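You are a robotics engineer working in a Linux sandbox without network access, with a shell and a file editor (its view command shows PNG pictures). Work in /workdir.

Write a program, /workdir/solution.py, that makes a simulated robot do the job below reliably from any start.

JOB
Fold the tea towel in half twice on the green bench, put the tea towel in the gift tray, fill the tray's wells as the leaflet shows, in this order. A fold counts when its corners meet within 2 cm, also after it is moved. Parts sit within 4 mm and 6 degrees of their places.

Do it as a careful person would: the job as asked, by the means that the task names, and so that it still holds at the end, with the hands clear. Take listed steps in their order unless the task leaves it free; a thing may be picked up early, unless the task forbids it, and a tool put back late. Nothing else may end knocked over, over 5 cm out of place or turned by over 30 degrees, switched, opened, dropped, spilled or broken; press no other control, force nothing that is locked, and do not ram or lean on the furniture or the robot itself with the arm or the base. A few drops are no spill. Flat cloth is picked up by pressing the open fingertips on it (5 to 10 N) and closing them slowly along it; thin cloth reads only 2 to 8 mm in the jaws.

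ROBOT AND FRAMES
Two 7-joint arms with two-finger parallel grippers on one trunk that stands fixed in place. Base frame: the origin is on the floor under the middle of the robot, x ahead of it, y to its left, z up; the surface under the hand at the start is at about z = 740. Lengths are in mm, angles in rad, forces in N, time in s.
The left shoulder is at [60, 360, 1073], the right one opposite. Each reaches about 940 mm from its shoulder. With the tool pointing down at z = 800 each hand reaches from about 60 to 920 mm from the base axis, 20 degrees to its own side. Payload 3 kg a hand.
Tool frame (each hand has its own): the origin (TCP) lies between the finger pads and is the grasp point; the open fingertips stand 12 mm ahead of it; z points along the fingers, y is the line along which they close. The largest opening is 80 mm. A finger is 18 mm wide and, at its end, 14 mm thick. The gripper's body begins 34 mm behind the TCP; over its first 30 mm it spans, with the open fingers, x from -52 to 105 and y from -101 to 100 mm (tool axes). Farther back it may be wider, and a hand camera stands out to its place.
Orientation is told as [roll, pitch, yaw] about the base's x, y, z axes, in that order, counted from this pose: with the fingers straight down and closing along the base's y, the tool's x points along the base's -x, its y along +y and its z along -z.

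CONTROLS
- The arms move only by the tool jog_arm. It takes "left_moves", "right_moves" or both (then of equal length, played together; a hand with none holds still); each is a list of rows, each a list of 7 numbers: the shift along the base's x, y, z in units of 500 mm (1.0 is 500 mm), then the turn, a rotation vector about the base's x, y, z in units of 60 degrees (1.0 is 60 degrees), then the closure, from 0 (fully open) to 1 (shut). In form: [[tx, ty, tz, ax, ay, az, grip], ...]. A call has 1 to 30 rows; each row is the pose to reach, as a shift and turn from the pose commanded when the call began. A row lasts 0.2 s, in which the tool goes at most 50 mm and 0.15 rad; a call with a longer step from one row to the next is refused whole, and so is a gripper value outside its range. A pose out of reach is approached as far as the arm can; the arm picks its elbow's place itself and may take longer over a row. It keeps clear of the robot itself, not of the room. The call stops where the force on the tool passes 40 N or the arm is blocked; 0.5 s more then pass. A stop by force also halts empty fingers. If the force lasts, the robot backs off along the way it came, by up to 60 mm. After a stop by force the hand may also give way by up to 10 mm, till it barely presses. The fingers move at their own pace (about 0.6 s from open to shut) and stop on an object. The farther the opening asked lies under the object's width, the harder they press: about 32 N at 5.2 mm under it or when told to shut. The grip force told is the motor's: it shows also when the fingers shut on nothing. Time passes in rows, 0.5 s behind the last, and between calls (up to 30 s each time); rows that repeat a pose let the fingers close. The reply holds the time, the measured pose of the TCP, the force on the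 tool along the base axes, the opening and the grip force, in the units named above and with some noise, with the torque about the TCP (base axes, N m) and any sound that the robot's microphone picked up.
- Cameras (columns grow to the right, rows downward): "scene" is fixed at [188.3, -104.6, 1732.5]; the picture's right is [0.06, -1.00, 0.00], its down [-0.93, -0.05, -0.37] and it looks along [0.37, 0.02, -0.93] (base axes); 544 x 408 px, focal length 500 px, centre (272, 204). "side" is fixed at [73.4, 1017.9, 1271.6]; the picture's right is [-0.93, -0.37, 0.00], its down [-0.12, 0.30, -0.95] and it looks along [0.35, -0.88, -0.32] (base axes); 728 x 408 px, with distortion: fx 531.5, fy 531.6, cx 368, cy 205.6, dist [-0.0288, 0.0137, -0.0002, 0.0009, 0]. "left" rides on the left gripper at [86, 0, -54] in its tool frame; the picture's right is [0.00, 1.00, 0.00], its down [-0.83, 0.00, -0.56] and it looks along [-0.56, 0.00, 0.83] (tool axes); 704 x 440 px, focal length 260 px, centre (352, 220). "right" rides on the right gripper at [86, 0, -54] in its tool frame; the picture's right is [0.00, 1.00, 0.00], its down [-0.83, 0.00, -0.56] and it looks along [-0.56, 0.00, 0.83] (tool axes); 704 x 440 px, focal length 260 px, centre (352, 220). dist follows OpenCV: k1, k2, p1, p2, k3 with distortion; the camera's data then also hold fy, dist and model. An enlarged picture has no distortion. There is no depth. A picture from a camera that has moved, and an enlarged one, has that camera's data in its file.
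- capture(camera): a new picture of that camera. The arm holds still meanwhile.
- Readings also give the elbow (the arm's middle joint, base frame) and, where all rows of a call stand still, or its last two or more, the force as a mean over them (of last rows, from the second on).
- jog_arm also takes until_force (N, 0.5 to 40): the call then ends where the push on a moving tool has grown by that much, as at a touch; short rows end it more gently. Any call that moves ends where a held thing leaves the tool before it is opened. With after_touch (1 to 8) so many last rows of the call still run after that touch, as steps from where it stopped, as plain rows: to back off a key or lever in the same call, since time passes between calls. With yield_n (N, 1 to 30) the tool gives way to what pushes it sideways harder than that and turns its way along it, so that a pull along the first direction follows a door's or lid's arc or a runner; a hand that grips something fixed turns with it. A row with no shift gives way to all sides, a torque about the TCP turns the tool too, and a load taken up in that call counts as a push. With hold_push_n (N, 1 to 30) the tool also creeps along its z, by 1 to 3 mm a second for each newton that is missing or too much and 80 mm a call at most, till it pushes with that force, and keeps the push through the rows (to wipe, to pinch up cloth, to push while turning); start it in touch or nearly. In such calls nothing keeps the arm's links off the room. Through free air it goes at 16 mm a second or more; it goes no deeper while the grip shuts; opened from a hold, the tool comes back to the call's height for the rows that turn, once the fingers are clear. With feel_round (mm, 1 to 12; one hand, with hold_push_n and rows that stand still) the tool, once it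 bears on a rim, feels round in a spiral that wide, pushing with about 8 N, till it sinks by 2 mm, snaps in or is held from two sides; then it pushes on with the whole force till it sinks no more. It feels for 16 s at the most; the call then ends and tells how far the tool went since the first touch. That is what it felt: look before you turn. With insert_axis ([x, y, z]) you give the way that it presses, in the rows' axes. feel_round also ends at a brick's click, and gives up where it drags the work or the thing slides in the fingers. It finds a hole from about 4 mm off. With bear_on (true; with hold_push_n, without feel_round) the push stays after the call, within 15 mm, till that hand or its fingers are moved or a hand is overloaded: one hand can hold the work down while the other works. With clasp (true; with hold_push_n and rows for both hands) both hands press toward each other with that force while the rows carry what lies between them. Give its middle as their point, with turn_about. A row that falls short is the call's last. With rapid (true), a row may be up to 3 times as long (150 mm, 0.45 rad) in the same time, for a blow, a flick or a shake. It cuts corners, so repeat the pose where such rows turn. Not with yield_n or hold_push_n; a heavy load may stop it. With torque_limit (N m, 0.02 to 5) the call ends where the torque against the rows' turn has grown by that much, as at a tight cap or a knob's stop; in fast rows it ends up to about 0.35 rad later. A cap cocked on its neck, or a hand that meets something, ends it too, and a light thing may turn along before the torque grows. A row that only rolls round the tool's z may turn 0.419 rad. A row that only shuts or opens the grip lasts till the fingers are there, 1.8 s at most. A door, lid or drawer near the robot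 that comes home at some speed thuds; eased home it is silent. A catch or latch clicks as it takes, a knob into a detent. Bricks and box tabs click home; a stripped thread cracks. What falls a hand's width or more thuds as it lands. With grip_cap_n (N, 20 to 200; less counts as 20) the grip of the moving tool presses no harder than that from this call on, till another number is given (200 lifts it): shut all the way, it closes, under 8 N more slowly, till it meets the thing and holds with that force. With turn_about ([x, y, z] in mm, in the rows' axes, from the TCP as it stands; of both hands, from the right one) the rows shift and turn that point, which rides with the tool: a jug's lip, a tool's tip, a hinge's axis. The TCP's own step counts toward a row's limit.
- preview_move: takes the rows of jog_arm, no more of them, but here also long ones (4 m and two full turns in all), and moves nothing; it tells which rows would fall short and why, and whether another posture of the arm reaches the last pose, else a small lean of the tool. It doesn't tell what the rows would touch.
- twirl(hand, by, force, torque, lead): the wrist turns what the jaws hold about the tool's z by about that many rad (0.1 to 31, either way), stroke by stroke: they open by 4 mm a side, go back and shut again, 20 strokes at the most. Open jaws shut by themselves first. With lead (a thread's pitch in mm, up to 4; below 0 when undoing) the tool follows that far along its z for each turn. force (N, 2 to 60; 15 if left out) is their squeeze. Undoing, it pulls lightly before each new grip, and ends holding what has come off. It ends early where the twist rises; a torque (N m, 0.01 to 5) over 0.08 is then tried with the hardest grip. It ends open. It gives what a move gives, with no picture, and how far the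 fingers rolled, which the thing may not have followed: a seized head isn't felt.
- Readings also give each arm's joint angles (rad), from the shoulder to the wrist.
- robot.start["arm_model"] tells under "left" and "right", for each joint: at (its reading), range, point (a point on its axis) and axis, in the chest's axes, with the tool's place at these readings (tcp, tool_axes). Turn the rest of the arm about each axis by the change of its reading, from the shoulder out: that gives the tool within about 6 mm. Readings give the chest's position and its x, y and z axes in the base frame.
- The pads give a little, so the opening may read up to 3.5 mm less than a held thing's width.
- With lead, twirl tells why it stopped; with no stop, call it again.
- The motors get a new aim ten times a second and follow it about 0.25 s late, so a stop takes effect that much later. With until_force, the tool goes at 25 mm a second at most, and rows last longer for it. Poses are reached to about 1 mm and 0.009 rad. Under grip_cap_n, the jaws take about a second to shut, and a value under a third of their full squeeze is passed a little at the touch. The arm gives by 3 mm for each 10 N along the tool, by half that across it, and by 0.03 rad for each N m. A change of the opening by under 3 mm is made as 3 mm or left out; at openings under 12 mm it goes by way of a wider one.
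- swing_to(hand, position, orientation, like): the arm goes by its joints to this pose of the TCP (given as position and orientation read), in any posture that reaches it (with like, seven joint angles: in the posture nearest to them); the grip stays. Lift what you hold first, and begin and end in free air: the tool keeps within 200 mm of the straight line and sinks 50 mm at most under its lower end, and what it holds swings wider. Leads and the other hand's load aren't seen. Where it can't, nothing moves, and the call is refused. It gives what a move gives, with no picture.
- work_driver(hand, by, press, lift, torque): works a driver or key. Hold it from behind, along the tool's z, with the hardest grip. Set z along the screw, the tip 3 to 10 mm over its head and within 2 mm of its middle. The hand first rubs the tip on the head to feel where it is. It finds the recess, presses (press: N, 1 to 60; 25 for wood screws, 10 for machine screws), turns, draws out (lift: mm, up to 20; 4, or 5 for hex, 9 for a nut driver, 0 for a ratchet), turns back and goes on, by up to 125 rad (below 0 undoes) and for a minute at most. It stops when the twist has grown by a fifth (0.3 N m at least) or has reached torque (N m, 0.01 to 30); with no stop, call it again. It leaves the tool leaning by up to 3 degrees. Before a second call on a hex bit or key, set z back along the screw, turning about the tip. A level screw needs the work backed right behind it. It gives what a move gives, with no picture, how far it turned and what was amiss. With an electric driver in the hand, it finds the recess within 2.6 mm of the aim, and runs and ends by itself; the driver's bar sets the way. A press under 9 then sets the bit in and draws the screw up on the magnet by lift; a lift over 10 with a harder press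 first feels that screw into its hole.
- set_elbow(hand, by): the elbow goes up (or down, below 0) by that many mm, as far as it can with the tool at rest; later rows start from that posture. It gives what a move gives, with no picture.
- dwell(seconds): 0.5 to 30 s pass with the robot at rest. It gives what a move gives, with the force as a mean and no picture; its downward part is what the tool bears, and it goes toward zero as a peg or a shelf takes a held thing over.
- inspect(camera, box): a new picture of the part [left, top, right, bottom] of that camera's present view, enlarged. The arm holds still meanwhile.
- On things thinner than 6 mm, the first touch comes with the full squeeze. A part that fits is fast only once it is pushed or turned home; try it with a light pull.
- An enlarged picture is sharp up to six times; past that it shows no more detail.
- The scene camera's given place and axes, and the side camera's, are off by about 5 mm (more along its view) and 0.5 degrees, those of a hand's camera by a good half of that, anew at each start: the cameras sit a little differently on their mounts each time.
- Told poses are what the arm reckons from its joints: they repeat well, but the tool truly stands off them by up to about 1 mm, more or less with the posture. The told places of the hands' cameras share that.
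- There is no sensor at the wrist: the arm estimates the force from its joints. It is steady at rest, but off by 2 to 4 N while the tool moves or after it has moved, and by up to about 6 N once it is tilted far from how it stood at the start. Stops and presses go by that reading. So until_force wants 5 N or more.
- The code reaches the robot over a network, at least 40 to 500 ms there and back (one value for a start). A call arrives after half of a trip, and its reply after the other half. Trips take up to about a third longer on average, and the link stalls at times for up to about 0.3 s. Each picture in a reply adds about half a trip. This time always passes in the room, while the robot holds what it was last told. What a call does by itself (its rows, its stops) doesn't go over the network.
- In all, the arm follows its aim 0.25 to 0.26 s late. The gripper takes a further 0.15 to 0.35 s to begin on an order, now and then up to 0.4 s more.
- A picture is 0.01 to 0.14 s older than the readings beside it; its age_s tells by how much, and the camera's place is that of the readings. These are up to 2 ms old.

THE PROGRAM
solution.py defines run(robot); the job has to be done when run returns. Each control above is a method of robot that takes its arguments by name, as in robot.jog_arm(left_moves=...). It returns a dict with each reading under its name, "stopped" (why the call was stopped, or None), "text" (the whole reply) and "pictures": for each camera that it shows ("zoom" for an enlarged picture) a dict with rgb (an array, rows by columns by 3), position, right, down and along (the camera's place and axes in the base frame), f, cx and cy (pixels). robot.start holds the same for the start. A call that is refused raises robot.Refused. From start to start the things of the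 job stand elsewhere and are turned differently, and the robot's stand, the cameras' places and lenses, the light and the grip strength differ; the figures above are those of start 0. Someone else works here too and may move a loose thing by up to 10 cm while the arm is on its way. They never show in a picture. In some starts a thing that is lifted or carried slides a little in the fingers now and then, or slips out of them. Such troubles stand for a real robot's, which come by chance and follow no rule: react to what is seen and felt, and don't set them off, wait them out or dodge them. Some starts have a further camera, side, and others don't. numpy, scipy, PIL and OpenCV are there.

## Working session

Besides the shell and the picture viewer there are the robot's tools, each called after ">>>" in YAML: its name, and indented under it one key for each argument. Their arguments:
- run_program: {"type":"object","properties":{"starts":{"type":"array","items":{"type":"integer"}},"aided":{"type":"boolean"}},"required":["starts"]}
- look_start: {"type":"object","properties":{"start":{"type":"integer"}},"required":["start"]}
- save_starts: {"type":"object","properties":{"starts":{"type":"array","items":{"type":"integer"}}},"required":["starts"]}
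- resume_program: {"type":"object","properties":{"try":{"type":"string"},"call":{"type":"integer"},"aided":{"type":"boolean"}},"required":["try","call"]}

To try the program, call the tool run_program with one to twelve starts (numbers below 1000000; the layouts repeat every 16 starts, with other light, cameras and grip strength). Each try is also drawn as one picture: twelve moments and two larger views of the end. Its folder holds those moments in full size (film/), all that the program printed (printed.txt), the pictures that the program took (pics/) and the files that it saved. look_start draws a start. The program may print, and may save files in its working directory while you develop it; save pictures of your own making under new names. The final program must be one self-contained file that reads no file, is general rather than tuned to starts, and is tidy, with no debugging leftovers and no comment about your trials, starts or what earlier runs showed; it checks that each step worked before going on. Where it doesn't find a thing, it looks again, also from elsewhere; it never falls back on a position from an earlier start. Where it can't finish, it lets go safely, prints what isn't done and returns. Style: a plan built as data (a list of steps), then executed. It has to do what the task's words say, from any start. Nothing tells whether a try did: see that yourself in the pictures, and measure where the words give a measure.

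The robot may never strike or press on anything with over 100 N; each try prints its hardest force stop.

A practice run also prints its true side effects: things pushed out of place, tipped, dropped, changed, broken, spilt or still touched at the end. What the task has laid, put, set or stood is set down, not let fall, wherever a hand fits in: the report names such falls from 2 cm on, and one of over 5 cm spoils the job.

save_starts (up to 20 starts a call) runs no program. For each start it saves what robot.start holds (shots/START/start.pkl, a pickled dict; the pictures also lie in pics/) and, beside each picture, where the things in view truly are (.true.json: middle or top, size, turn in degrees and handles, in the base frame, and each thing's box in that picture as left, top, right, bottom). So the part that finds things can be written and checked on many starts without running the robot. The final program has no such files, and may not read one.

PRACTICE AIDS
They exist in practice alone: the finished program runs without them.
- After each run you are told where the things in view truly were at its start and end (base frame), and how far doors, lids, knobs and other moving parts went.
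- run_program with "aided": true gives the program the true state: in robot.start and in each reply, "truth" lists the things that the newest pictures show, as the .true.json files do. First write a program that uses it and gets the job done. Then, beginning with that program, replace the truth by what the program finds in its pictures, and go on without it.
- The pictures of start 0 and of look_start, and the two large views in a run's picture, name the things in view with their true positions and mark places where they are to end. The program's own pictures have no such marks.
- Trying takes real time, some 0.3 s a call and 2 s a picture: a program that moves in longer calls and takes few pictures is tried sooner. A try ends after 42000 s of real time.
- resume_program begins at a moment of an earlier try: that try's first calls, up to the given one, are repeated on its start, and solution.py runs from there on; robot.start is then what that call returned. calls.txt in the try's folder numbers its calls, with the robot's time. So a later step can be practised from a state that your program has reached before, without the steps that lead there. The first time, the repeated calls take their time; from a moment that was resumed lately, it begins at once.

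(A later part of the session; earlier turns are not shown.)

```bash
cd /workdir && sed -n 290,540p src/f_job.py
```

```text
        self.cell.travel(opening=opening, **pair.apart(220).poses(200))
        self.follow(pair.poses(100), pair.poses(20, 0, tip), pair.poses(8, 0, tip), rest=1)

    def part(self, pair):
        """The hands open, rise and go apart."""
        self.arms.opening.update(left=80.0, right=80.0)
        ends = pair.apart(330).poses(250)
        self.arms.move(**ends)
        for hand in HANDS:
            if norm(self.arms.aim[hand][:3] - ends[hand][:3]) > 40:
                self.arms.swing(hand, ends[hand])

    def over_the_edge(self, pair, y, length):
        """Lets the cloth hang down in front of the bench, whose edge smooths it as it is drawn in."""
        edge = pair.at(self.cell.near, y)
        turning = pair.at(max(pair.middle[0], 500), (pair.middle[1] + 2 * y) / 3, pair.angle / 2 + math.pi / 4)
        self.follow(pair.poses(100), turning.poses(length + 30), edge.poses(length + 30, -33, -0.3),
                    step=35, rest=3, within=25)
        self.check_hold(*HANDS)
        self.follow(edge.poses(length - 40, -33, -0.4), edge.poses(55, 10, -0.4), edge.poses(40, 50, -0.4), within=25)

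    def draw_in(self, end):
        """Drags the cloth in and lets go low over the bench."""
        self.follow(end.poses(35, -40, -0.4), end.poses(17, 0, -0.4), step=25)
        self.check_hold(*HANDS)
        self.arms.set_jaws(40, *HANDS)
        self.follow(end.poses(26, 35, -0.4), end.poses(90, 35, -0.4), step=30, within=40)
        self.part(end)


class Spreader:
    """Opens the heap out between the hands, then lays it afresh and turns it over until it is flat."""

    FLAP = 80.0         # of the hem that is left lying on top when the towel is turned over

    def __init__(self, towel):
        self.towel, self.cell, self.arms = towel, towel.cell, towel.arms
        self.choices, self.doubled = np.random.default_rng(0), False

    def spread(self, passes=45):
        towel, done, troubles = self.towel, [], 0
        for _ in range(passes):
            outline = towel.find()
            if outline.lies_flat() and norm(outline.middle - towel.middle) < 90:
                return outline
            move = self.next_move(outline, done, troubles)
            try:
                move(outline, troubles)
                done, troubles = [] if move in (self.shake_out, self.open_out) else [*done, move], 0
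            except Trouble as trouble:
                print(f'While spreading the towel: {trouble}.')
                troubles += 1
                towel.put_down()
                self.cell.rest(*HANDS)
        raise Trouble('the towel does not come to lie flat')

    def next_move(self, outline, done, troubles):
        """Chooses by how the towel lies and by the moves done since it was opened out."""
        _, axis, length, width = outline.box()
        if (outline.middle[1] < self.towel.tray_side + 60 or outline.lies_folded()
                or self.doubled and troubles < 2 or troubles % 5 == 4):
            return self.shake_out
        if (troubles > 2 or len(done) > 16 or outline.area < 0.58 * LONG * SHORT or abs(axis[0]) > 0.45
                or not (436 if done else 395) < length < 495 or width < 195):
            return self.open_out
        if done[-1:] == [self.lay_afresh]:
            return self.smooth
        if done[-1:] == [self.turn_over] and max(map(outline.bluntness, outline.corners()[:2])) > 0.1:
            return self.open_dog_ears
        if done[-1:] != [self.smooth] and self.hem_is_in_front(outline):
            return self.lay_afresh
        return self.open_out if done[-2:] == [self.turn_over] * 2 else self.turn_over

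    def shake_out(self, outline, troubles):
        """Lifts the towel by its top layer alone, so that it falls open, and brings it to the free place."""
        corner = outline.corner(unit(vec(-1, 1)))
        spot = outline.thickest() if troubles else corner + 65 * unit(outline.middle - corner)
        spot = spot + min(troubles, 2) * self.choices.uniform(-12, 12, 2)
        other, hand = HANDS if norm(spot - SHOULDER['right']) < REACH else HANDS[::-1]
        self.cell.rest(other)
        self.towel.pinch({hand: Pinch(spot, across(unit(spot - SHOULDER[hand])), 38.0, OUTWARDS[other])}, 12)
        self.arms.rise(150, hand)
        self.doubled = not TWO_SHEETS < self.arms.width(hand) < FOUR_SHEETS
        self.towel.put_down()

    # -- from a heap to a sheet

    def open_out(self, outline, troubles):
        """Hung from a tip, the towel ends in a true corner; hung from that, in the opposite one."""
        towel, tips, taut = self.towel, self.sharp_tips(outline), 0.0
        tip = tips[self.choices.integers(np.clip(troubles, 1, len(tips)))]
        if outline.area > 0.58 * LONG * SHORT:
            tip = self.trail(tip)[1]
        for _ in range(3):
            yaws, tip = self.trail(tip)
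            if self.arms.aim['left'][1] - tip[0][1] > 335:
                taut = towel.stretch_and_lay({**yaws, **self.take_tips({'right': tip})}, -1, (22, 0), 510)
                towel.let_go('left')
                outline = towel.overview(towel.middle)
                tip = self.upper_corner(outline)
                if taut > 470 and self.turn_open(outline, tip):
                    break
        self.doubled = taut < 370
        towel.let_go(*HANDS)

    def sharp_tips(self, outline):
        """The outline's tips that the left hand gets to, the most corner-like one first."""
        tips = {tuple(tip.round(-1)): (tip, inwards)
                for tip, inwards in (outline.tip(heading(angle)) for angle in np.arange(12) * math.pi / 6)}
        return sorted(tips.values(), key=lambda tip: 70 * outline.fill(tip[0]) - norm(tip[0] - outline.middle)
                      + 3 * max(0, norm(tip[0] - SHOULDER['left']) - REACH)
                      + 3 * max(0, 270 - norm(tip[0] - SHOULDER['left']))
                      + 9 * max(0, self.cell.near + 10 - tip[0][0], tip[0][1] + 10 - self.cell.left_edge))

    def take_tips(self, tips, rise=0.0):
        """Gathers each tip from both sides, after a close look at it."""
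        looks = {hand: nearest_turn(angle_of(inwards), easy_yaw(hand, tip), math.pi)
                 for hand, (tip, inwards) in tips.items()}
        outlines = self.towel.close_look({hand: tip + 15 * inwards for hand, (tip, inwards) in tips.items()}, looks)
        pinches = {}
        for hand, (tip, inwards) in tips.items():
            tip, inwards = outlines[hand].tip(-inwards, tip, 45)
            spot, half = outlines[hand].cross_section(tip + 40 * inwards, across(inwards))
            if half >= 28:
                pinches[hand] = Pinch(spot, across(inwards), np.clip(2 * half - 22, 42, 80), inwards)
            else:
                pinches[hand] = Pinch(spot - 10 * inwards, across(inwards), 79.0, inwards, False)
        return self.towel.pinch(pinches, rise)

    def trail(self, tip):
        """Lays the towel out behind a tip that stays in the left hand; tells that hand's yaw and the last tip."""
        towel = self.towel
        towel.let_go(*HANDS)
        self.cell.rest('right')
        yaws = self.take_tips({'left': tip}, 6)
        end = pose((towel.middle[0], towel.right_y + 490), 0, yaws['left'])
        towel.lay('left', end, vec(0, 1), 490, 40)
        self.cell.travel(right=self.cell.viewpoint('right', end[:2] - vec(0, 420), 300, 0.8))
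        return yaws, towel.outline('right').tip(vec(0, -1))

    def upper_corner(self, outline):
        """Of the corners that the diagonal lay shows, the one whose stripes run on over the middle."""
        behind = self.towel.middle + (240, 20)
        corners = [outline.tip(unit(vec(1, 0) + 0.5 * OUTWARDS[hand]), behind, 315) for hand in HANDS]
        upper = outline.weave(vec(self.towel.hems[-1] + 117, (corners[0][0][1] + corners[1][0][1]) / 2))
        unlike = [abs(nearest_turn(outline.weave(tip + 55 * inwards) - upper, 0, math.pi / 2))
                  for tip, inwards in corners]
        return corners[int(np.argmin([max(u, 0.14) - 1e-4 * c[0][0] for u, c in zip(unlike, corners)]))]

    def turn_open(self, outline, corner):
        """Turns the upper corner over like a page and lays the towel from its long edge, if it has one."""
        towel = self.towel
        if corner[0][1] > towel.right_y + 240:
            tips, yaws = {'left': corner}, {'right': self.arms.aim['right'][3]}
            far_end = self.arms.aim['right'][:2] - vec(0, 35)
        else:
            tips, yaws = {'right': corner, 'left': outline.tip(vec(0, 1))}, {}
            far_end = tips['left'][0]
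            towel.let_go('right')
        if norm(far_end - corner[0]) < 395:
            return False
        yaws.update(self.take_tips(tips))
        towel.stretch_and_lay(yaws, 1, (-10, 40), 400)
        towel.unpleat({hand: 24 * OUTWARDS[hand] + (16, 0) for hand in HANDS})
        return True

    # -- from a sheet to a flat one

    def near_corners(self, outline):
        return {hand: outline.tip(unit(vec(-1, 0) + 0.8 * OUTWARDS[hand])) for hand in HANDS}

    def hem_is_in_front(self, outline):
        corners = self.near_corners(outline)
        hem = corners['left'][0] - corners['right'][0]
        return (395 < norm(hem) < 475 and abs(hem[0]) < 0.45 * hem[1]
                and min(tip[0] for tip, _ in corners.values()) > self.cell.near)

    def take_hem(self, outline, flap, inset, opening):
        """Pleats both ends of a line that runs this far from the near hem."""
        middle, axis, length, _ = outline.box()
        spots = []
        for out in -axis, axis:
            on_line = outline.edges(middle + out * (length / 2 - 60), across(axis))[1] - flap * across(axis)
            spots.append(outline.edges(on_line, out)[1] - inset * out)
        pair = Pair.through(*spots)
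        self.towel.come_down(pair, opening)
        self.towel.take_hold(HANDS)
        return pair

    def lay_afresh(self, outline, troubles):
        """Hangs the towel from its near hem and lays it again, with that hem over the bench's edge."""
        towel, flap = self.towel, 38.0 + 3 * troubles
        pair = self.take_hem(outline, flap, 30, 46.0 + 6 * troubles)
        edge, length = pair.at(self.cell.near, towel.middle[1]), SHORT - flap - 18
        towel.follow(pair.poses(length + 30), edge.poses(length + 30, length + 150), step=35, rest=3, within=25)
        towel.check_hold(*HANDS)
        towel.follow(edge.poses(length + 10, length + 145), edge.poses(length - 28, length + 37), edge.poses(65, 120),
                     edge.poses(55, 10, -0.3), edge.poses(35, -22, -0.3), within=20)
        towel.check_hold(*HANDS)
        self.arms.set_jaws(60, *HANDS)
        towel.follow(edge.poses(120, 30), within=40)
        self.draw_back(towel.overview(towel.middle))

    def draw_back(self, outline):
        """Slides the far corners back, so that the near hem comes in over the edge."""
        starts, strokes = {}, {}
        for hand, corner, out in zip(HANDS, outline.corners()[2:], outline.bisectors()[2:]):
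            way = vec(np.clip(self.towel.hems[1] - corner[0], 80, 145), 0) + 3 * OUTWARDS[hand]
            end = airborne(hand, corner - 25 * out + way, TOUCH)
            starts[hand] = shifted(end, *-way, 7 + 12 * norm(end[4:]))
            strokes[hand] = [(way * part, 0) for part in np.linspace(0.1, 1, 10)]
        self.cell.travel(opening=0, **starts)
        self.towel.press(strokes, 6.0)
        self.arms.rise(50, *HANDS)

    def iron(self, outline, left, right):
        """Ploughs these two corners open, presses them down and draws the towel taut between them."""
        arms, outs, glides = self.arms, {'left': outline.bisectors()[left], 'right': outline.bisectors()[right]}, {}
        corners = {hand: outline.corner(out) for hand, out in outs.items()}
        for hand, close in self.towel.close_look(corners, dict.fromkeys(HANDS, 0.0)).items():
            corner = close.corner(outs[hand], corners[hand])
            run_up, beyond = (60, 12) if close.bluntness(corner) > 0.1 else (20, -8)
            end = airborne(hand, corner + beyond * outs[hand], TOUCH)
            glides[hand] = [shifted(end, *-back * outs[hand], high + 12 * norm(end[4:]))
                            for back, high in ((run_up, 11), (14, 9), (0, 3.5))]
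        self.cell.travel(opening=0, **{hand: glide[0] for hand, glide in glides.items()})
        arms.move(step=8, **glides)
        self.towel.press({hand: [(out * slide, 0) for slide in (3, 6, 9, 12)] for hand, out in outs.items()}, 6.0)
        arms.rise(50, *HANDS)

    def open_dog_ears(self, outline, _):
        self.iron(outline, 1, 0)

    def smooth(self, outline, _):
        """Irons along both diagonals, or only in front while a far corner is tucked under."""
        tucked = max(map(outline.bluntness, outline.corners()[2:])) > 0.15
        for left, right in [(1, 0)] if tucked else [(2, 0), (1, 3)]:
            self.iron(outline, left, right)

    def turn_over(self, outline, troubles):
        """Turns what is tucked under to the top, where it falls open as the towel is laid."""
        towel, body = self.towel, SHORT - self.FLAP
        pair = self.take_hem(outline, self.FLAP, self.choices.uniform(18, 26), 54.0 + 6 * troubles)
        towel.over_the_edge(pair, towel.middle[1], body - 20)
        towel.draw_in(pair.at(towel.hems[-1] + body - 10, towel.middle[1]))
```

```bash
cd /workdir && cat src/a_base.py src/d_cloth.py src/e_cell.py
```

```text
"""Fold the tea towel twice, lay it in the gift tray and fill the tray's wells.

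Lengths are in mm and angles in rad, in the base frame.  A pose is the vector
[x, y, z, yaw, lean_x, lean_y]: the hand is turned by yaw about the vertical
and its fingers then swing from straight down towards (lean_x, lean_y).
"""
import contextlib
import functools
import itertools
import math
from collections import Counter, namedtuple

import cv2
import numpy as np
from scipy import ndimage, optimize, signal, sparse
from scipy.sparse.csgraph import dijkstra
from scipy.spatial.transform import Rotation

HANDS = ('left', 'right')
SHOULDER = {'left': np.array([60.0, 360.0]), 'right': np.array([60.0, -360.0])}
BENCH = 740.0           # height of the bench top
TOUCH = BENCH + 13      # height of the TCP with the fingertips on the bench
REACH = 765.0           # from the shoulder, fingers straight down on the bench
WRIST_TRAVEL = 2.65     # to either side of its middle
FINGERS_DOWN = np.diag([-1.0, 1.0, -1.0])


class Trouble(Exception):
    """A step did not have the effect that it should have."""


# ---------------------------------------------------------------- geometry

def vec(*values):
    return np.array(values, float)


def norm(v):
    return float(np.linalg.norm(v))


def unit(v):
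    return np.asarray(v, float) / max(norm(v), 1e-9)


def heading(angle):
    return vec(math.cos(angle), math.sin(angle))


def angle_of(v):
    return math.atan2(v[1], v[0])


def across(v):
    return vec(-v[1], v[0])


def nearest_turn(angle, to, period=2 * math.pi):
    return angle + period * round((to - angle) / period)


def pose(xy, z, yaw=0.0, lean=(0.0, 0.0)):
    return vec(xy[0], xy[1], z, yaw, lean[0], lean[1])


def shifted(p, dx=0.0, dy=0.0, dz=0.0):
    return p + vec(dx, dy, dz, 0, 0, 0)


def at_height(p, z):
    return shifted(p, dz=z - p[2])


def tool_axes(p):
    turn = Rotation.from_rotvec([p[5], -p[4], 0]) * Rotation.from_rotvec([0, 0, p[3]])
    return turn.as_matrix() @ FINGERS_DOWN


def read_axes(orientation):
    return Rotation.from_euler('xyz', orientation).as_matrix() @ FINGERS_DOWN


def reach_limits(z):
    """How near to and far from its shoulder a hand gets at this height, fingers straight down."""
    return (np.interp(z, [760, 830, 980, 1100], [250, 325, 325, 200]),
            np.interp(z, [900, 1100, 1250, 1350], [REACH, 735, 665, 595]))


def within_reach(hand, p):
    out = p[:2] - SHOULDER[hand]
    nearest, farthest = reach_limits(p[2])
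    return nearest - 25 < norm(out) - 170 * p[4:] @ unit(out) < farthest + 5


def airborne(hand, xy, z, yaw=0.0, lean=(0.0, 0.0)):
    """A pose that leans further outwards or inwards as far as the arm needs to get there."""
    out = np.asarray(xy, float) - SHOULDER[hand]
    wrist = norm(out) - 200 * unit(out) @ lean
    more = np.clip((wrist - np.clip(wrist, *reach_limits(z))) / 200, -0.5, 0.7)
    most = np.interp(norm(out), [290, 560, 800], [0.05, 0.42, 1.2]) + max(0.0, z - 770) / 600
    return pose(xy, z, yaw, lean + unit(out) * min(more, most - unit(out) @ lean))


def raised(hand, p, z):
    return airborne(hand, p[:2], z, p[3], p[4:])


def easy_yaw(hand, xy):
    """The yaw that has the wrist in the middle of its travel."""
    return angle_of(np.asarray(xy)[:2] - SHOULDER[hand]) + (-0.785 if hand == 'left' else 0.785)


# ---------------------------------------------------------------- the robot

def rows_for(change, step):
    """How many rows a change of pose takes."""
    return math.ceil(max(norm(change[:3]) / step, (abs(change[3]) + norm(change[4:])) / 0.14, 1) - 1e-6)


class Arms:
    """Moves the hands along poses and keeps their latest readings."""

    def __init__(self, robot):
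        self.robot = robot
        self.reading = dict(robot.start)
        self.aim = {hand: pose((0, 0), 0) for hand in HANDS}
        self.aim = {hand: self.measured(hand) for hand in HANDS}
        self.opening = {hand: 80.0 if self.width(hand) > 40 else 0.0 for hand in HANDS}

    def width(self, hand):
        return float(self.reading[hand + '_width'])

    def holds(self, hand):
        return self.opening[hand] == 0 and self.width(hand) > 0.6

    def force(self, hand):
        return np.array(self.reading[hand + '_ft_force'], float)

    def measured(self, hand):
        axes = read_axes(self.reading[hand + '_orientation'])
        lean = unit(axes[:2, 2]) * math.acos(min(1.0, -axes[2, 2]))
        rest = Rotation.from_rotvec([-lean[1], lean[0], 0]).as_matrix() @ axes
        yaw = nearest_turn(angle_of(-rest[:2, 0]), self.aim[hand][3])
        return vec(*self.reading[hand + '_position'], yaw, *lean)

    def as_moves(self, steps):
        """The robot's form of steps, which maps a hand to its rows, each a pose and an opening."""
        moves = {}
        for hand, rows in steps.items():
            start = self.aim[hand]
            back = tool_axes(start).T
            moves[hand + '_moves'] = [
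                [*map(float, (p[:3] - start[:3]) / 500),
                 *map(float, Rotation.from_matrix(tool_axes(p) @ back).as_rotvec() / (math.pi / 3)),
                 float(np.clip(1 - opening / 80, 0, 1))]
                for p, opening in rows]
        return moves

    def can_follow(self, hand, way):
        return 'short' not in self.robot.preview_move(**self.as_moves({hand: [(p, 0) for p in way]}))['text']

    def jog(self, steps, **options):
        reply = self.robot.jog_arm(**self.as_moves(steps), **options)
        self.reading.update(reply)
        cut_short = reply['stopped'] or 'hold_push_n' in options or 'out of reach' in reply['text']
        for hand, rows in steps.items():
            self.aim[hand], self.opening[hand] = rows[-1][0].copy(), rows[-1][1]
            here = self.measured(hand)
            if 'hold_push_n' in options:
                self.aim[hand] = shifted(here, dz=-0.3 * max(0.0, self.force(hand)[2]))
            elif cut_short or norm(here[:3] - self.aim[hand][:3]) > 8:
                self.aim[hand] = here
        return reply['stopped']

    def move(self, step=45.0, rest=0, opening=None, options=None, **ways):
        """Takes each named hand through its poses, together; tells what stopped them."""
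        ways = {hand: [self.aim[hand], *np.atleast_2d(way)] for hand, way in ways.items()}
        rows = {hand: [] for hand in ways}
        for leg in range(1, len(next(iter(ways.values())))):
            spans = [way[leg] - way[leg - 1] for way in ways.values()]
            count = max(rows_for(span, step) for span in spans)
            for hand, span in zip(ways, spans):
                rows[hand] += [ways[hand][leg - 1] + span * (i + 1) / count for i in range(count)]
        for hand in rows:
            width = self.opening[hand] if opening is None else opening
            rows[hand] = [(p, width) for p in rows[hand] + rows[hand][-1:] * rest]
        while any(rows.values()):
            count = min(30, *(self.rows_in_one_call(hand, rows[hand]) for hand in rows))
            stopped = self.jog({hand: rows[hand][:count] for hand in rows}, **(options or {}))
            if stopped:
                return stopped
            rows = {hand: rows[hand][count:] for hand in rows}
            if any(left and rows_for(left[0][0] - self.aim[hand], 49) > 1 for hand, left in rows.items()):
                return 'out of reach'
        return None

    def rows_in_one_call(self, hand, rows):
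        turned = [abs(p[3] - self.aim[hand][3]) > 2.6 for p, _ in rows]
        return turned.index(True) if any(turned) else len(rows)

    def go(self, within=12.0, **how):
        """A move that has to arrive."""
        stopped = self.move(**how)
        for hand in HANDS:
            if hand in how:
                miss = norm(self.measured(hand)[:3] - np.atleast_2d(how[hand])[-1][:3])
                if miss > within:
                    raise Trouble(f'the {hand} hand stayed {miss:.0f} mm short: {stopped}')

    def rise(self, by, *hands):
        self.move(**{hand: raised(hand, self.aim[hand], self.aim[hand][2] + by) for hand in hands})

    def swing(self, hand, target):
        """Goes by the joints to a pose in free air, into the posture with the elbow straight up."""
        orientation = Rotation.from_matrix(tool_axes(target) @ FINGERS_DOWN).as_euler('xyz')
        mirror, bearing = -1 if hand == 'left' else 1, angle_of(target[:2] - SHOULDER[hand])
        with contextlib.suppress(self.robot.Refused):
            self.reading.update(self.robot.swing_to(
                hand=hand, position=target[:3].tolist(), orientation=orientation.tolist(),
                like=[mirror * bearing, -0.2, 0, 2.2, 0, 1.1, float(mirror * (bearing - target[3]))]))
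            self.aim[hand] = target.copy()
            self.aim[hand] = self.measured(hand)

    def untwist(self, *hands, most=0.6):
        """Brings back elbows that have wandered round to the side; the hands have to be in free air."""
        for hand in hands:
            if abs(self.reading[hand + '_joint angles'][2]) > most:
                self.swing(hand, self.aim[hand])

    def raise_elbows(self, *hands):
        """Does the same for elbows that have only begun to wander, with the hands at rest."""
        for hand in hands:
            if abs(self.reading[hand + '_joint angles'][2]) > 0.25:
                with contextlib.suppress(self.robot.Refused):
                    self.reading.update(self.robot.set_elbow(hand=hand, by=200))

    def set_jaws(self, opening, *hands, **options):
        self.jog({hand: [(self.aim[hand], opening)] for hand in hands}, **options)


# ---------------------------------------------------------------- the towel's outline

LONG, SHORT = 450.0, 320.0      # the towel's sides
TWO_SHEETS = 1.65               # the least that a pleat reads in the jaws
FOUR_SHEETS = 3.25              # and a pleat of two layers
CHECK = 39.0                    # from stripe to stripe


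class Outline:
    """The towel's silhouette on the bench."""

    def __init__(self, view):
        self.view, self.mask = view, np.pad(view.towel()[1:-1, 1:-1], 1)
        self.points = view.xy[self.mask]
        if len(self.points) * view.step ** 2 < 1200:
            raise Trouble('the towel is not in view')
        self.area = len(self.points) * view.step ** 2
        self.depth = ndimage.distance_transform_edt(self.mask) * view.step
        self.middle = self.points.mean(axis=0)

    def thickest(self):
        score = self.depth[self.mask] - 0.3 * np.linalg.norm(self.points - self.middle, axis=1)
        return self.points[np.argmax(score)]

    def tip(self, outwards, around=None, within=90.0):
        """The sharp point that reaches farthest outwards, and the way into the cloth from it."""
        angle = 2 * math.pi * self.view.share(self.mask, 40)
        rim = self.mask & (self.depth < 1.5 * self.view.step)
        if around is not None:
            rim &= np.linalg.norm(self.view.xy - around, axis=-1) < within
        if rim.sum() < 10:
            raise Trouble('no corner of the towel is where it should lie')
        score = self.view.xy[rim] @ outwards - 70 * np.maximum(angle[rim], 1.2) - 25 * angle[rim]
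        tip = self.view.xy[rim][np.argmax(score)]
        close = self.points[np.linalg.norm(self.points - tip, axis=1) < 70]
        return tip, unit(close.mean(axis=0) - tip)

    def fill(self, tip, radius=45.0):
        """The angle that the cloth takes up around a tip."""
        close = np.linalg.norm(self.points - tip, axis=1) < radius
        return 2 * close.sum() * self.view.step ** 2 / radius ** 2

    def cross_section(self, spot, direction):
        """The middle and half the width of the cloth along a line through spot."""
        steps = np.arange(70.0)
        runs = [np.argmin(np.append(self.view.at(self.mask, spot + side * steps[:, None] * direction), False))
                for side in (1, -1)]
        return spot + direction * np.clip((runs[0] - runs[1]) / 2, -15, 15), sum(runs) / 2

    def edges(self, spot, direction, band=30.0):
        """The two places where a band through spot leaves the cloth, the one ahead last."""
        steps = np.arange(-LONG, LONG, 0.5)
        lines = spot + np.linspace(-band / 2, band / 2, 15)[:, None, None] * across(direction)
        inside = self.view.at(self.mask, lines + steps[:, None] * direction)
        if not inside.any(axis=1).all():
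            raise Trouble('the towel does not lie as expected')
        return (spot + steps[inside.argmax(axis=1)].mean() * direction,
                spot + steps[::-1][inside[:, ::-1].argmax(axis=1)].mean() * direction)

    def weave(self, spot, radius=50.0):
        """The direction of the stripes around a spot, up to a quarter turn."""
        offsets = self.view.xy - spot
        weights = np.exp(-2 * (offsets ** 2).sum(axis=-1) / radius ** 2) * (self.depth > 4)
        close = weights > 0.02
        if close.sum() < 50:
            raise Trouble('the towel does not lie as expected')
        blue = weights[close] * (self.view.blue[close] - np.average(self.view.blue[close], weights=weights[close]))
        angles = np.arange(90) * math.pi / 90
        waves = np.exp(2j * math.pi / CHECK * offsets[close] @ [np.cos(angles), np.sin(angles)])
        return angles[np.argmax(np.abs(blue @ waves).reshape(2, 45).sum(axis=0))]

    def box(self):
        """Middle, long axis (pointing left), length and width of the box around it."""
        middle, (a, b), degrees = cv2.minAreaRect(self.points.astype(np.float32))
        angle = math.radians(degrees) + (0 if a >= b else math.pi / 2)
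        return vec(*middle), heading(nearest_turn(angle, math.pi / 2, math.pi)), max(a, b), min(a, b)

    def corner(self, outwards, around=None):
        """The middle of what reaches farthest outwards, be it sharp or blunt."""
        points = self.points if around is None else self.points[np.linalg.norm(self.points - around, axis=1) < 80]
        if len(points) < 50:
            raise Trouble('no corner of the towel is where it should lie')
        return points[points @ outwards > (points @ outwards).max() - 3].mean(axis=0)

    def bisectors(self):
        """Out through the near right, near left, far left and far right corner."""
        axis = self.box()[1]
        return [unit(a * axis + b * across(axis)) for a, b in ((-1, 1), (1, 1), (1, -1), (-1, -1))]

    def corners(self):
        return np.array([self.corner(outwards) for outwards in self.bisectors()])

    def bluntness(self, corner):
        """Below zero for a corner that lies open, above it for one that is turned up or under."""
        return self.fill(corner, 30) - 2.22

    def lies_flat(self):
        """Whether it lies across the bench with its full sides and diagonals and with square corners."""
        corners = self.corners()
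        sides = np.linalg.norm(corners - np.roll(corners, -1, axis=0), axis=1)
        diagonals = np.linalg.norm(corners[:2] - corners[2:], axis=1)
        return (self.area > 0.99 * LONG * SHORT and abs(self.box()[1][0]) < 0.3
                and np.abs(sides - (LONG, SHORT, LONG, SHORT) - 5).max() < 14
                and diagonals.mean() > math.hypot(LONG, SHORT) - 6.5
                and max(map(self.bluntness, corners)) < 0)

    def lies_folded(self):
        _, _, length, width = self.box()
        return 0.82 * length * width < self.area < 0.58 * LONG * SHORT and length < SHORT + 40

    def whole(self):
        """Whether the picture goes on all round the towel."""
        return (self.view.grow(self.mask, 6) & ~self.view.seen).sum() * self.view.step ** 2 < 300


# ---------------------------------------------------------------- the job

WORK_DEPTH = 428.0      # from the bench's near edge; the leaflet stands behind
OUTWARDS = {'left': vec(0, 1), 'right': vec(0, -1)}


class Cell:
    """The robot at its bench: what is known of the place, and how to look at it."""

    def __init__(self, robot):
        self.robot, self.arms = robot, Arms(robot)
        self.cast = {hand: None for hand in HANDS}
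        self.mount = {hand: np.zeros(6) for hand in HANDS}
        self.near = self.left_edge = self.right_edge = None

    def picture(self, hand):
        data = self.robot.capture(camera=hand)['pictures'][hand]
        picture = Picture(data, self.arms.width(hand), self.cast[hand], self.mount[hand])
        self.cast[hand] = picture.cast
        return picture

    def rest_pose(self, hand):
        return pose((380, 660) if hand == 'left' else (420, -330), 1080)

    def viewpoint(self, hand, xy, height, yaw=0.0, ahead=0.3):
        """A pose with the camera at this height over the bench and xy well in view."""
        at = np.asarray(xy) + (86 - ahead * height) * heading(yaw)
        return airborne(hand, at, BENCH + height - 54, yaw)

    def travel(self, opening=None, **targets):
        """Takes the hands up, over and down to their poses."""
        ways = {}
        for hand, target in targets.items():
            here = self.arms.aim[hand]
            z = max(min(here[2], 1000), min(target[2], 1000), BENCH + 100)
            ways[hand] = [raised(hand, here, max(z, here[2])), raised(hand, target, max(z, target[2])),
                          shifted(target, dz=12 * (target[2] < z)), target]
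        self.arms.go(rest=1, opening=opening, **ways)

    def rest(self, *hands):
        """Takes empty hands out of the way."""
        for hand in hands:
            try:
                self.travel(opening=80, **{hand: self.rest_pose(hand)})
            except Trouble:
                self.arms.swing(hand, self.rest_pose(hand))
            self.arms.untwist(hand)

    def survey(self):
        self.arms.go(left=pose((370, 450), 1150, 0, (-0.12, 0)),
                     right=pose((370, -170), 1150, 0, (-0.12, 0)), opening=80, rest=1)
        pictures = [self.picture(hand) for hand in HANDS]
        self.near, self.left_edge, self.right_edge = find_bench(pictures)
        return pictures
```

```bash
cd /workdir && cat exp/common.py exp/z5.py exp/w1.py; cat fo.sh pv.sh mk.sh; cat exp/dbg.py
```

```text
def spy_views(robot,t):
    views=[]; pic=t.cell.picture; last={}
    def picture(h): last['p']=pic(h); return last['p']
    t.cell.picture=picture
    def keep(o,tag):
        p=last['p']; m=o.box()[0]; v=TopView(p,m-(200,265),m+(200,265),step=2.0)
        at=(p.pixels(np.dstack([v.xy,np.full(v.xy.shape[:2],742)]))-0.5).clip(-9999,9999).astype(np.float32)
        im=np.clip(cv2.remap(np.ascontiguousarray(p.rgb),at,None,cv2.INTER_LINEAR)*1.2,0,255).astype(np.uint8)[:200,:265].copy()
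        if robot.cor is not None:
            for c in robot.cor: i=(c[:2]-v.low)/2; cv2.circle(im,(int(i[1]),int(i[0])),3,(255,0,0),-1)
        im=np.ascontiguousarray(im[::-1,::-1]); cv2.putText(im,f'#{robot.n} {tag}',(3,12),0,0.42,(255,255,0)); views.append(im)
        cv2.imwrite('views.png',np.hstack(views)[...,::-1])
    return keep
class Enough(BaseException): pass
def flat(robot):
    c=robot.cor; i=np.argsort(c[:,0]); n=c[i[:2]][np.argsort(c[i[:2],1])]; f=c[i[2:]][np.argsort(c[i[2:],1])]; d=lambda a,b:norm((a-b)[:2])
    return f"N{450-d(*n):.0f} F{450-d(*f):.0f} R{320-d(n[0],f[0]):.0f} L{320-d(n[1],f[1]):.0f} z{(np.r_[n[:,2],f[:,2]]-741).astype(int).tolist()}".replace(', ',',')
def gap(robot):
    c=robot.cor; d=np.sort(np.linalg.norm(c[:,None]-c[None],axis=-1)[np.triu_indices(4,1)])
    if d[-1]>200: o=c[np.argsort(c[:,1])]; return f"GAPS {d[0]:.0f} {d[1]:.0f} "+' '.join(str((q[np.argmax(q[:,2])]-q[np.argmin(q[:,2])]).round().astype(int).tolist()) for q in (o[:2],o[2:])).replace(', ',',')
    o=c[np.argsort(c[:,2])]; return f"GAP {d[-1]:.0f} "+str((o-vec(*c.mean(0)[:2],740)).round().astype(int).tolist()).replace(', ',',')
def hook(obj,name,before=None,after=None):
    f=getattr(obj,name)
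    def g(*a,**k):
        if before: before(*a,**k)
        r=f(*a,**k)
        if after: after(r,*a,**k)
        return r
    setattr(obj,name,g)
def spied(robot,cap=1e9):
    """development only: logs the steps against the truth"""
    robot=Spy(robot); global print
    print=lambda *a:(robot.log.write(f'## #{robot.n} {robot.t:.0f}s '+' '.join(str(x) for x in a).replace('\n','').replace('array','')+'\n'),robot.log.flush())
    np.set_printoptions(precision=1,suppress=True); S={'last':'start'}
    def keep(t,o,tag):
        S['keep'](o,tag)
    def init(r,t,*a): S['keep']=spy_views(robot,t)
    hook(Towel,'__init__',after=init)
    true=lambda f:f(robot) if robot.cor is not None else ''
    def found(o,t):
        _,_,L,W=o.box(); print(f"{S['last']} {L:.0f}x{W:.0f} a{o.area/1440:.0f} k{max(o.fill(c,30) for c in o.corners()):.1f}".replace(', ',','),true(flat),'FLAT'*bool(o.lies_flat())); keep(t,o,S['last'])
        if robot.t>cap: raise Enough
    hook(Towel,'find',after=found)
    for n in 'open_out','turn_over','lay_afresh','shake_out','smooth','open_dog_ears': hook(Spreader,n,before=lambda *a,n=n:S.update(last=n))
    hook(Spreader,'trail',after=lambda r,s,*a:print(f" diag h{s.arms.aim['left'][1]-r[1][0][1]:.0f}")); hook(Towel,'stretch_and_lay',after=lambda r,*a:print(f' diag {r:.0f}'))
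    def sized(j,fold,*a):
        S['last']=fold.split()[-1 if 'tray' in fold else 1]; o=j.outline; m,ax,L,W=o.box(); ax=ax*np.sign(ax[0]); ln=lambda p,d:round(norm(np.subtract(*o.edges(p,d,20))))
        try: more='' if 'first' in fold else f"w{ln(m-85*ax,across(ax))},{ln(m+85*ax,across(ax))} l{ln(m+55*across(ax),ax)},{ln(m-55*across(ax),ax)}"
        except Trouble: more='?'
        print(S['last'],f'{L:.0f}x{W:.0f}',more,true(gap),np.round(m-j.relief.tray.compartment) if 'tray' in fold else ''); keep(j.towel,j.outline,S['last'])
    hook(Job,'check_size',before=sized)
    hook(Towel,'over_the_edge',before=lambda t,*a:print(' pleats',[t.arms.width(h) for h in HANDS]))
    hook(Towel,'stretch_and_lay',before=lambda t,*a:print(' pleats',[t.arms.width(h) for h in HANDS]))
    hook(Towel,'take_hold',after=lambda r,t,h,*a,**k:print(' gath',[round(t.gathered[x]) for x in h]))
    hook(Packer,'lower',after=lambda r,k,*a:print(f' lower {k.errand.part.kind.name} {r:.1f} up{k.errand.way[:,2].max()-k.errand.pick[2]:.0f}'))
    hook(Packer,'survey',after=lambda r,k:len(r.parts)==4 or print('survey only',[p.kind.name for p in r.parts]))
    return robot,S,true
def resumed(robot,near,by,cap=1e9):
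    robot,S,true=spied(robot,cap); j=Job(robot); c=j.cell; c.near,c.left_edge,c.right_edge=near,by+640,by-640; c.arms.opening.update(left=80,right=80)
    T=Tray.__new__(Tray); T.strip=vec(near+170,by-382); T.along=vec(1,0); T.compartment=T.strip+(0,139); T.wells=[T.strip+(1.5-i)*WELL_PITCH*T.along for i in range(4)]
    j.tray=T; j.towel=Towel(c,T); j.spreader,j.folder=Spreader(j.towel),Folder(j.towel)
    return robot,j,true
SIDE56=None
def side(robot,xyz,half,cam=None):
    d=cam or SIDE56; v=np.asarray(xyz,float)-d['position']; z=v@d['along']; u=d['cx']+d['f']*(v@d['right'])/z; w=d['cy']+d['f']*(v@d['down'])/z; h=d['f']*half/z
    try: robot.inspect(camera='side',box=[max(0,int(u-h*1.4)),max(0,int(w-h)),min(727,int(u+h*1.4)),min(407,int(w+h))])
    except robot.Refused as e: print('side',e)
def rel(robot,T,tag):
    """corners in the frame of the hands: ahead of their line, and outwards of the nearer / left hand"""
    l,r=(T.arms.measured(h)[:2] for h in HANDS); u=unit(l-r); c=robot.cor; wide=norm(l-r)>250
    out=[[(q[:2]-l)@-across(u),max((q[:2]-l)@u,(r-q[:2])@u) if wide else (q[:2]-l)@u,q[2]-740] for q in c]
    print(' ',tag,str(np.round(out).astype(int).tolist()).replace(', ',','),'top',int(robot.T['tea towel'][0]['top_z']-740))
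def watch(robot):
    hook(Towel,'land',before=lambda t,*a:rel(robot,t,'pleated'),after=lambda r,t,*a:rel(robot,t,'landed'))
    hook(Towel,'check_hold',before=lambda t,*a:rel(robot,t,'held'))
def run(robot):
    E,by=PAR.get('lay',(380,0)); robot,j,true=resumed(robot,E,by); T=j.towel; c=j.cell; A=c.arms; F=j.folder; robot.order=PAR.get('order')
    def st(tag,o=None,*cams):
        q=robot.cor[robot.order]; d=(q-q[0])[:,:2]
        print(tag,'y',d[1:,1],'x',d[1:,0],'z',q[:,2]-740,true(gap)[:7],q[0,:2],o and (np.round(o.box()[2:]),np.round(o.box()[0])),[A.width(h) for h in HANDS],robot.T['tea towel'][0]['top_z']-740)
        if o: u,v=c.picture('right').pixels([*o.middle,745]); robot.inspect(camera='right',box=[int(u-170),max(0,int(v-106)),int(u+170),min(439,int(v+106))])
        for cam in cams: robot.inspect(camera=cam,box=[192,140,512,340])
    hook(Towel,'packet',after=lambda o,*a:st('packet',o)); hook(Towel,'rake',after=lambda o,*a:st('raked',None,*HANDS))
    hook(Arms,'can_follow',after=lambda r,*a:print('can',r))
    hook(Folder,'plough',before=lambda *a:st('corner',None,'right'),after=lambda o,*a:st('ploughed',None,'left'))
    
    hook(Folder,'stroke_down',before=lambda *a:st('laid',None,*HANDS),after=lambda *a:st('stroked',None,*HANDS))
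    try:
        if A.width('left')<20:
            A.opening.update(left=0,right=0); pair=Pair.through(A.aim['right'][:2],A.aim['left'][:2]); T.draw_in(pair.at(*F.crease))
        if robot.order: o=T.packet(F.crease+(-100,90),BENCH)
        else:
            o=T.overview(F.crease-(40,0)); q=robot.cor; i=np.argsort(q[:,1]+q[:,2]*2.5); robot.order=[i[2],i[3],i[1],i[0]]; st('first'); o=F.fold_again(o)
        if PAR.get('more'): eval(PAR['more'])(robot,j,o,st)
        elif PAR.get('tray'): F.put_in_tray(o,j.tray)
    except Exception: print('CRASH',traceback.format_exc()[-340:])
def flatten(robot,j,o,st):
    T=j.towel; A=T.arms; ax=o.box()[1]*np.sign(o.box()[1][0]); out=across(ax); q=o.corner(unit(out-ax))+10*ax
    gl=[pose(q-b*out,TOUCH+h,0) for b,h in ((50,16),(26,12),(12,6))]
    j.cell.travel(opening=0,right=gl[0]); A.move(step=8,right=gl); T.press({'right':[(vec(0,0),0)]*3},8); st('on',None,'right'); A.rise(50,'right'); T.packet(o.middle,BENCH)
real_run=run
def run(robot):
    robot,S,true=spied(robot,PAR.get('cap',1300))
    hook(Towel,'rake',after=lambda r,t,h,*a:print(' rake',[t.arms.width(h) for h in HANDS],round(t.cell.near)))
    def zoomed(o,t,xy,floor):
        u,v=t.cell.picture('right').pixels([*o.corner(unit(vec(-1,1)))+(25,-25),floor+4])
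        with contextlib.suppress(robot.Refused): robot.inspect(camera='right',box=[int(u-88),max(0,int(v-55)),int(u+88),min(439,int(v+55))])
    hook(Towel,'packet',after=zoomed)
    def layers(tag):
        q=robot.cor[S['order']]; d=(q-q[0])[:,:2]; f=lambda v:','.join(f'{x:.0f}' for x in v); print(f" >{tag} y{f(d[1:,1])} x{f(d[1:,0])} z{f(q[:,2]-740)} {gap(robot)[:6]}")
    def first(*a): q=robot.cor; i=np.argsort(q[:,1]); R,L=sorted(i[:2],key=lambda k:-q[k,2]),sorted(i[2:],key=lambda k:q[k,2]); S['order']=L+R
    hook(Folder,'fold_again',before=first,after=lambda *a:layers('fold'))
    hook(Folder,'stroke_down',before=lambda *a:layers('laid'))
    hook(Folder,'plough',after=lambda r,f,*a:layers(f"plough {f.arms.width('left')} {f.arms.width('right')}"))
    hook(Folder,'put_in_tray',after=lambda *a:layers('tray'))
    hook(Arms,'can_follow',after=lambda r,*a:r or print(' cannot'))
    def again(r,j):
        if robot.t<PAR.get('again',0): raise Trouble('again')
    act=PLAN[6].action
    PLAN[6]=PLAN[6]._replace(action=lambda j:again(act(j),j))
    try: real_run(robot)
    except Enough: print('enough')
    except Exception: print('CRASH',traceback.format_exc()[-600:])
#!/bin/bash
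# fo.sh run [starts] : the folding lines
cd /workdir; r=$1; shift; ds=$(ls -d runs/${r}_start*); [ $# -gt 0 ] && ds=$(for s in "$@"; do echo runs/${r}_start$s; done)
for d in $ds; do echo "= ${d##*start}"; grep '^##' $d/log.txt | grep -E 'GAP| rake|Could not|cannot|CRASH' | sed -E 's/^## (#[0-9]+) [0-9]+s +first/\n\1/; s/^## #[0-9]+ [0-9]+s +//; s/^(second|tray) ([0-9]+x[0-9]+) .*/\2/; s/Could not [^:]*: (after .* measures.*)/!size/; s/Could not [^:]*:/!/; s/GAPS? /G/g; s/(rake [^]]*\]).*/\1/; s/, /,/g' | tr '\n' ' ' | sed 's/ #/\n#/g; s/  */ /g' | grep -v '^ *$'; done
#!/bin/bash
cd /workdir; ./mk.sh $1 >/dev/null; echo "$2" >> solution.py
#!/bin/bash
cd /workdir; cat src/[a-y]_*.py exp/dbg.py exp/common.py exp/zig.py exp/$1.py > solution.py; python -m pyflakes solution.py 2>/dev/null || python -m py_compile solution.py; date

import traceback
class Spy:
    """development only: logs every call"""
    def __init__(s,robot):
        s.r=robot; s.Refused=robot.Refused; s.t=0; s.start=robot.start; s.n=0; s.log=open('log.txt','w'); s.cor=None; s.T={}; s.note(robot.start,'start')
    def note(s,l,name):
        f=lambda v:'['+' '.join(f'{x:.0f}' for x in v)+']'
        st=[x.name for x in traceback.extract_stack()[4:-2] if x.name not in('jog','move','go','call','run','picture','<lambda>','g','real_run')]
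        t=f"{s.n} {name} {'>'.join(st[-3:])}"
        s.t=l.get('time',s.t)
        if 'time' in l: t+=f" t={l['time']:.0f} {l['stopped'] or ''}"+''.join(f" | {h[0]} {f(l[h+'_position'])} F{f(l[h+'_ft_force'])} w{l[h+'_width']} J{','.join(f'{x:.1f}' for x in np.array(l[h+'_joint angles'])[[0,1,2,4,6]])}" for h in ('left','right'))
        if 'out of reach' in l.get('text',''): t+=' REACH '+' '.join(x for x in l['text'].split('\n') if 'out of reach' in x)[:200]
        tt={}
        for th in l.get('truth',[]) or []:
            tt.setdefault(th['name'],[]).append(th)
            if th['name']=='tea towel':
                c=np.array(th['own_corners'])
                if s.cor is None or np.abs(c-s.cor).max()>1: t+='\n      '+' '.join(f(x) for x in c)+f" open {th['lies_open']} top {th['top_z']}"
                s.cor=c; s.open=th['lies_open']
        s.T.update(tt)
        s.log.write(t+'\n'); s.log.flush()
    def __getattr__(s,name):
        def call(**k):
            s.n+=1; l=getattr(s.r,name)(**k); s.note(l,name); return l
        return call
    def say(s,tag):
        c=s.cor
        t=f"#{s.n} {tag} open {s.open} z{c[:,2].astype(int)-740} sides {[round(norm(c[i]-c[(i+1)%4])) for i in range(4)]} diag {round(norm(c[0]-c[2]))} {round(norm(c[1]-c[3]))}"
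        print(t); s.log.write(t+'\n'); s.log.flush()
```

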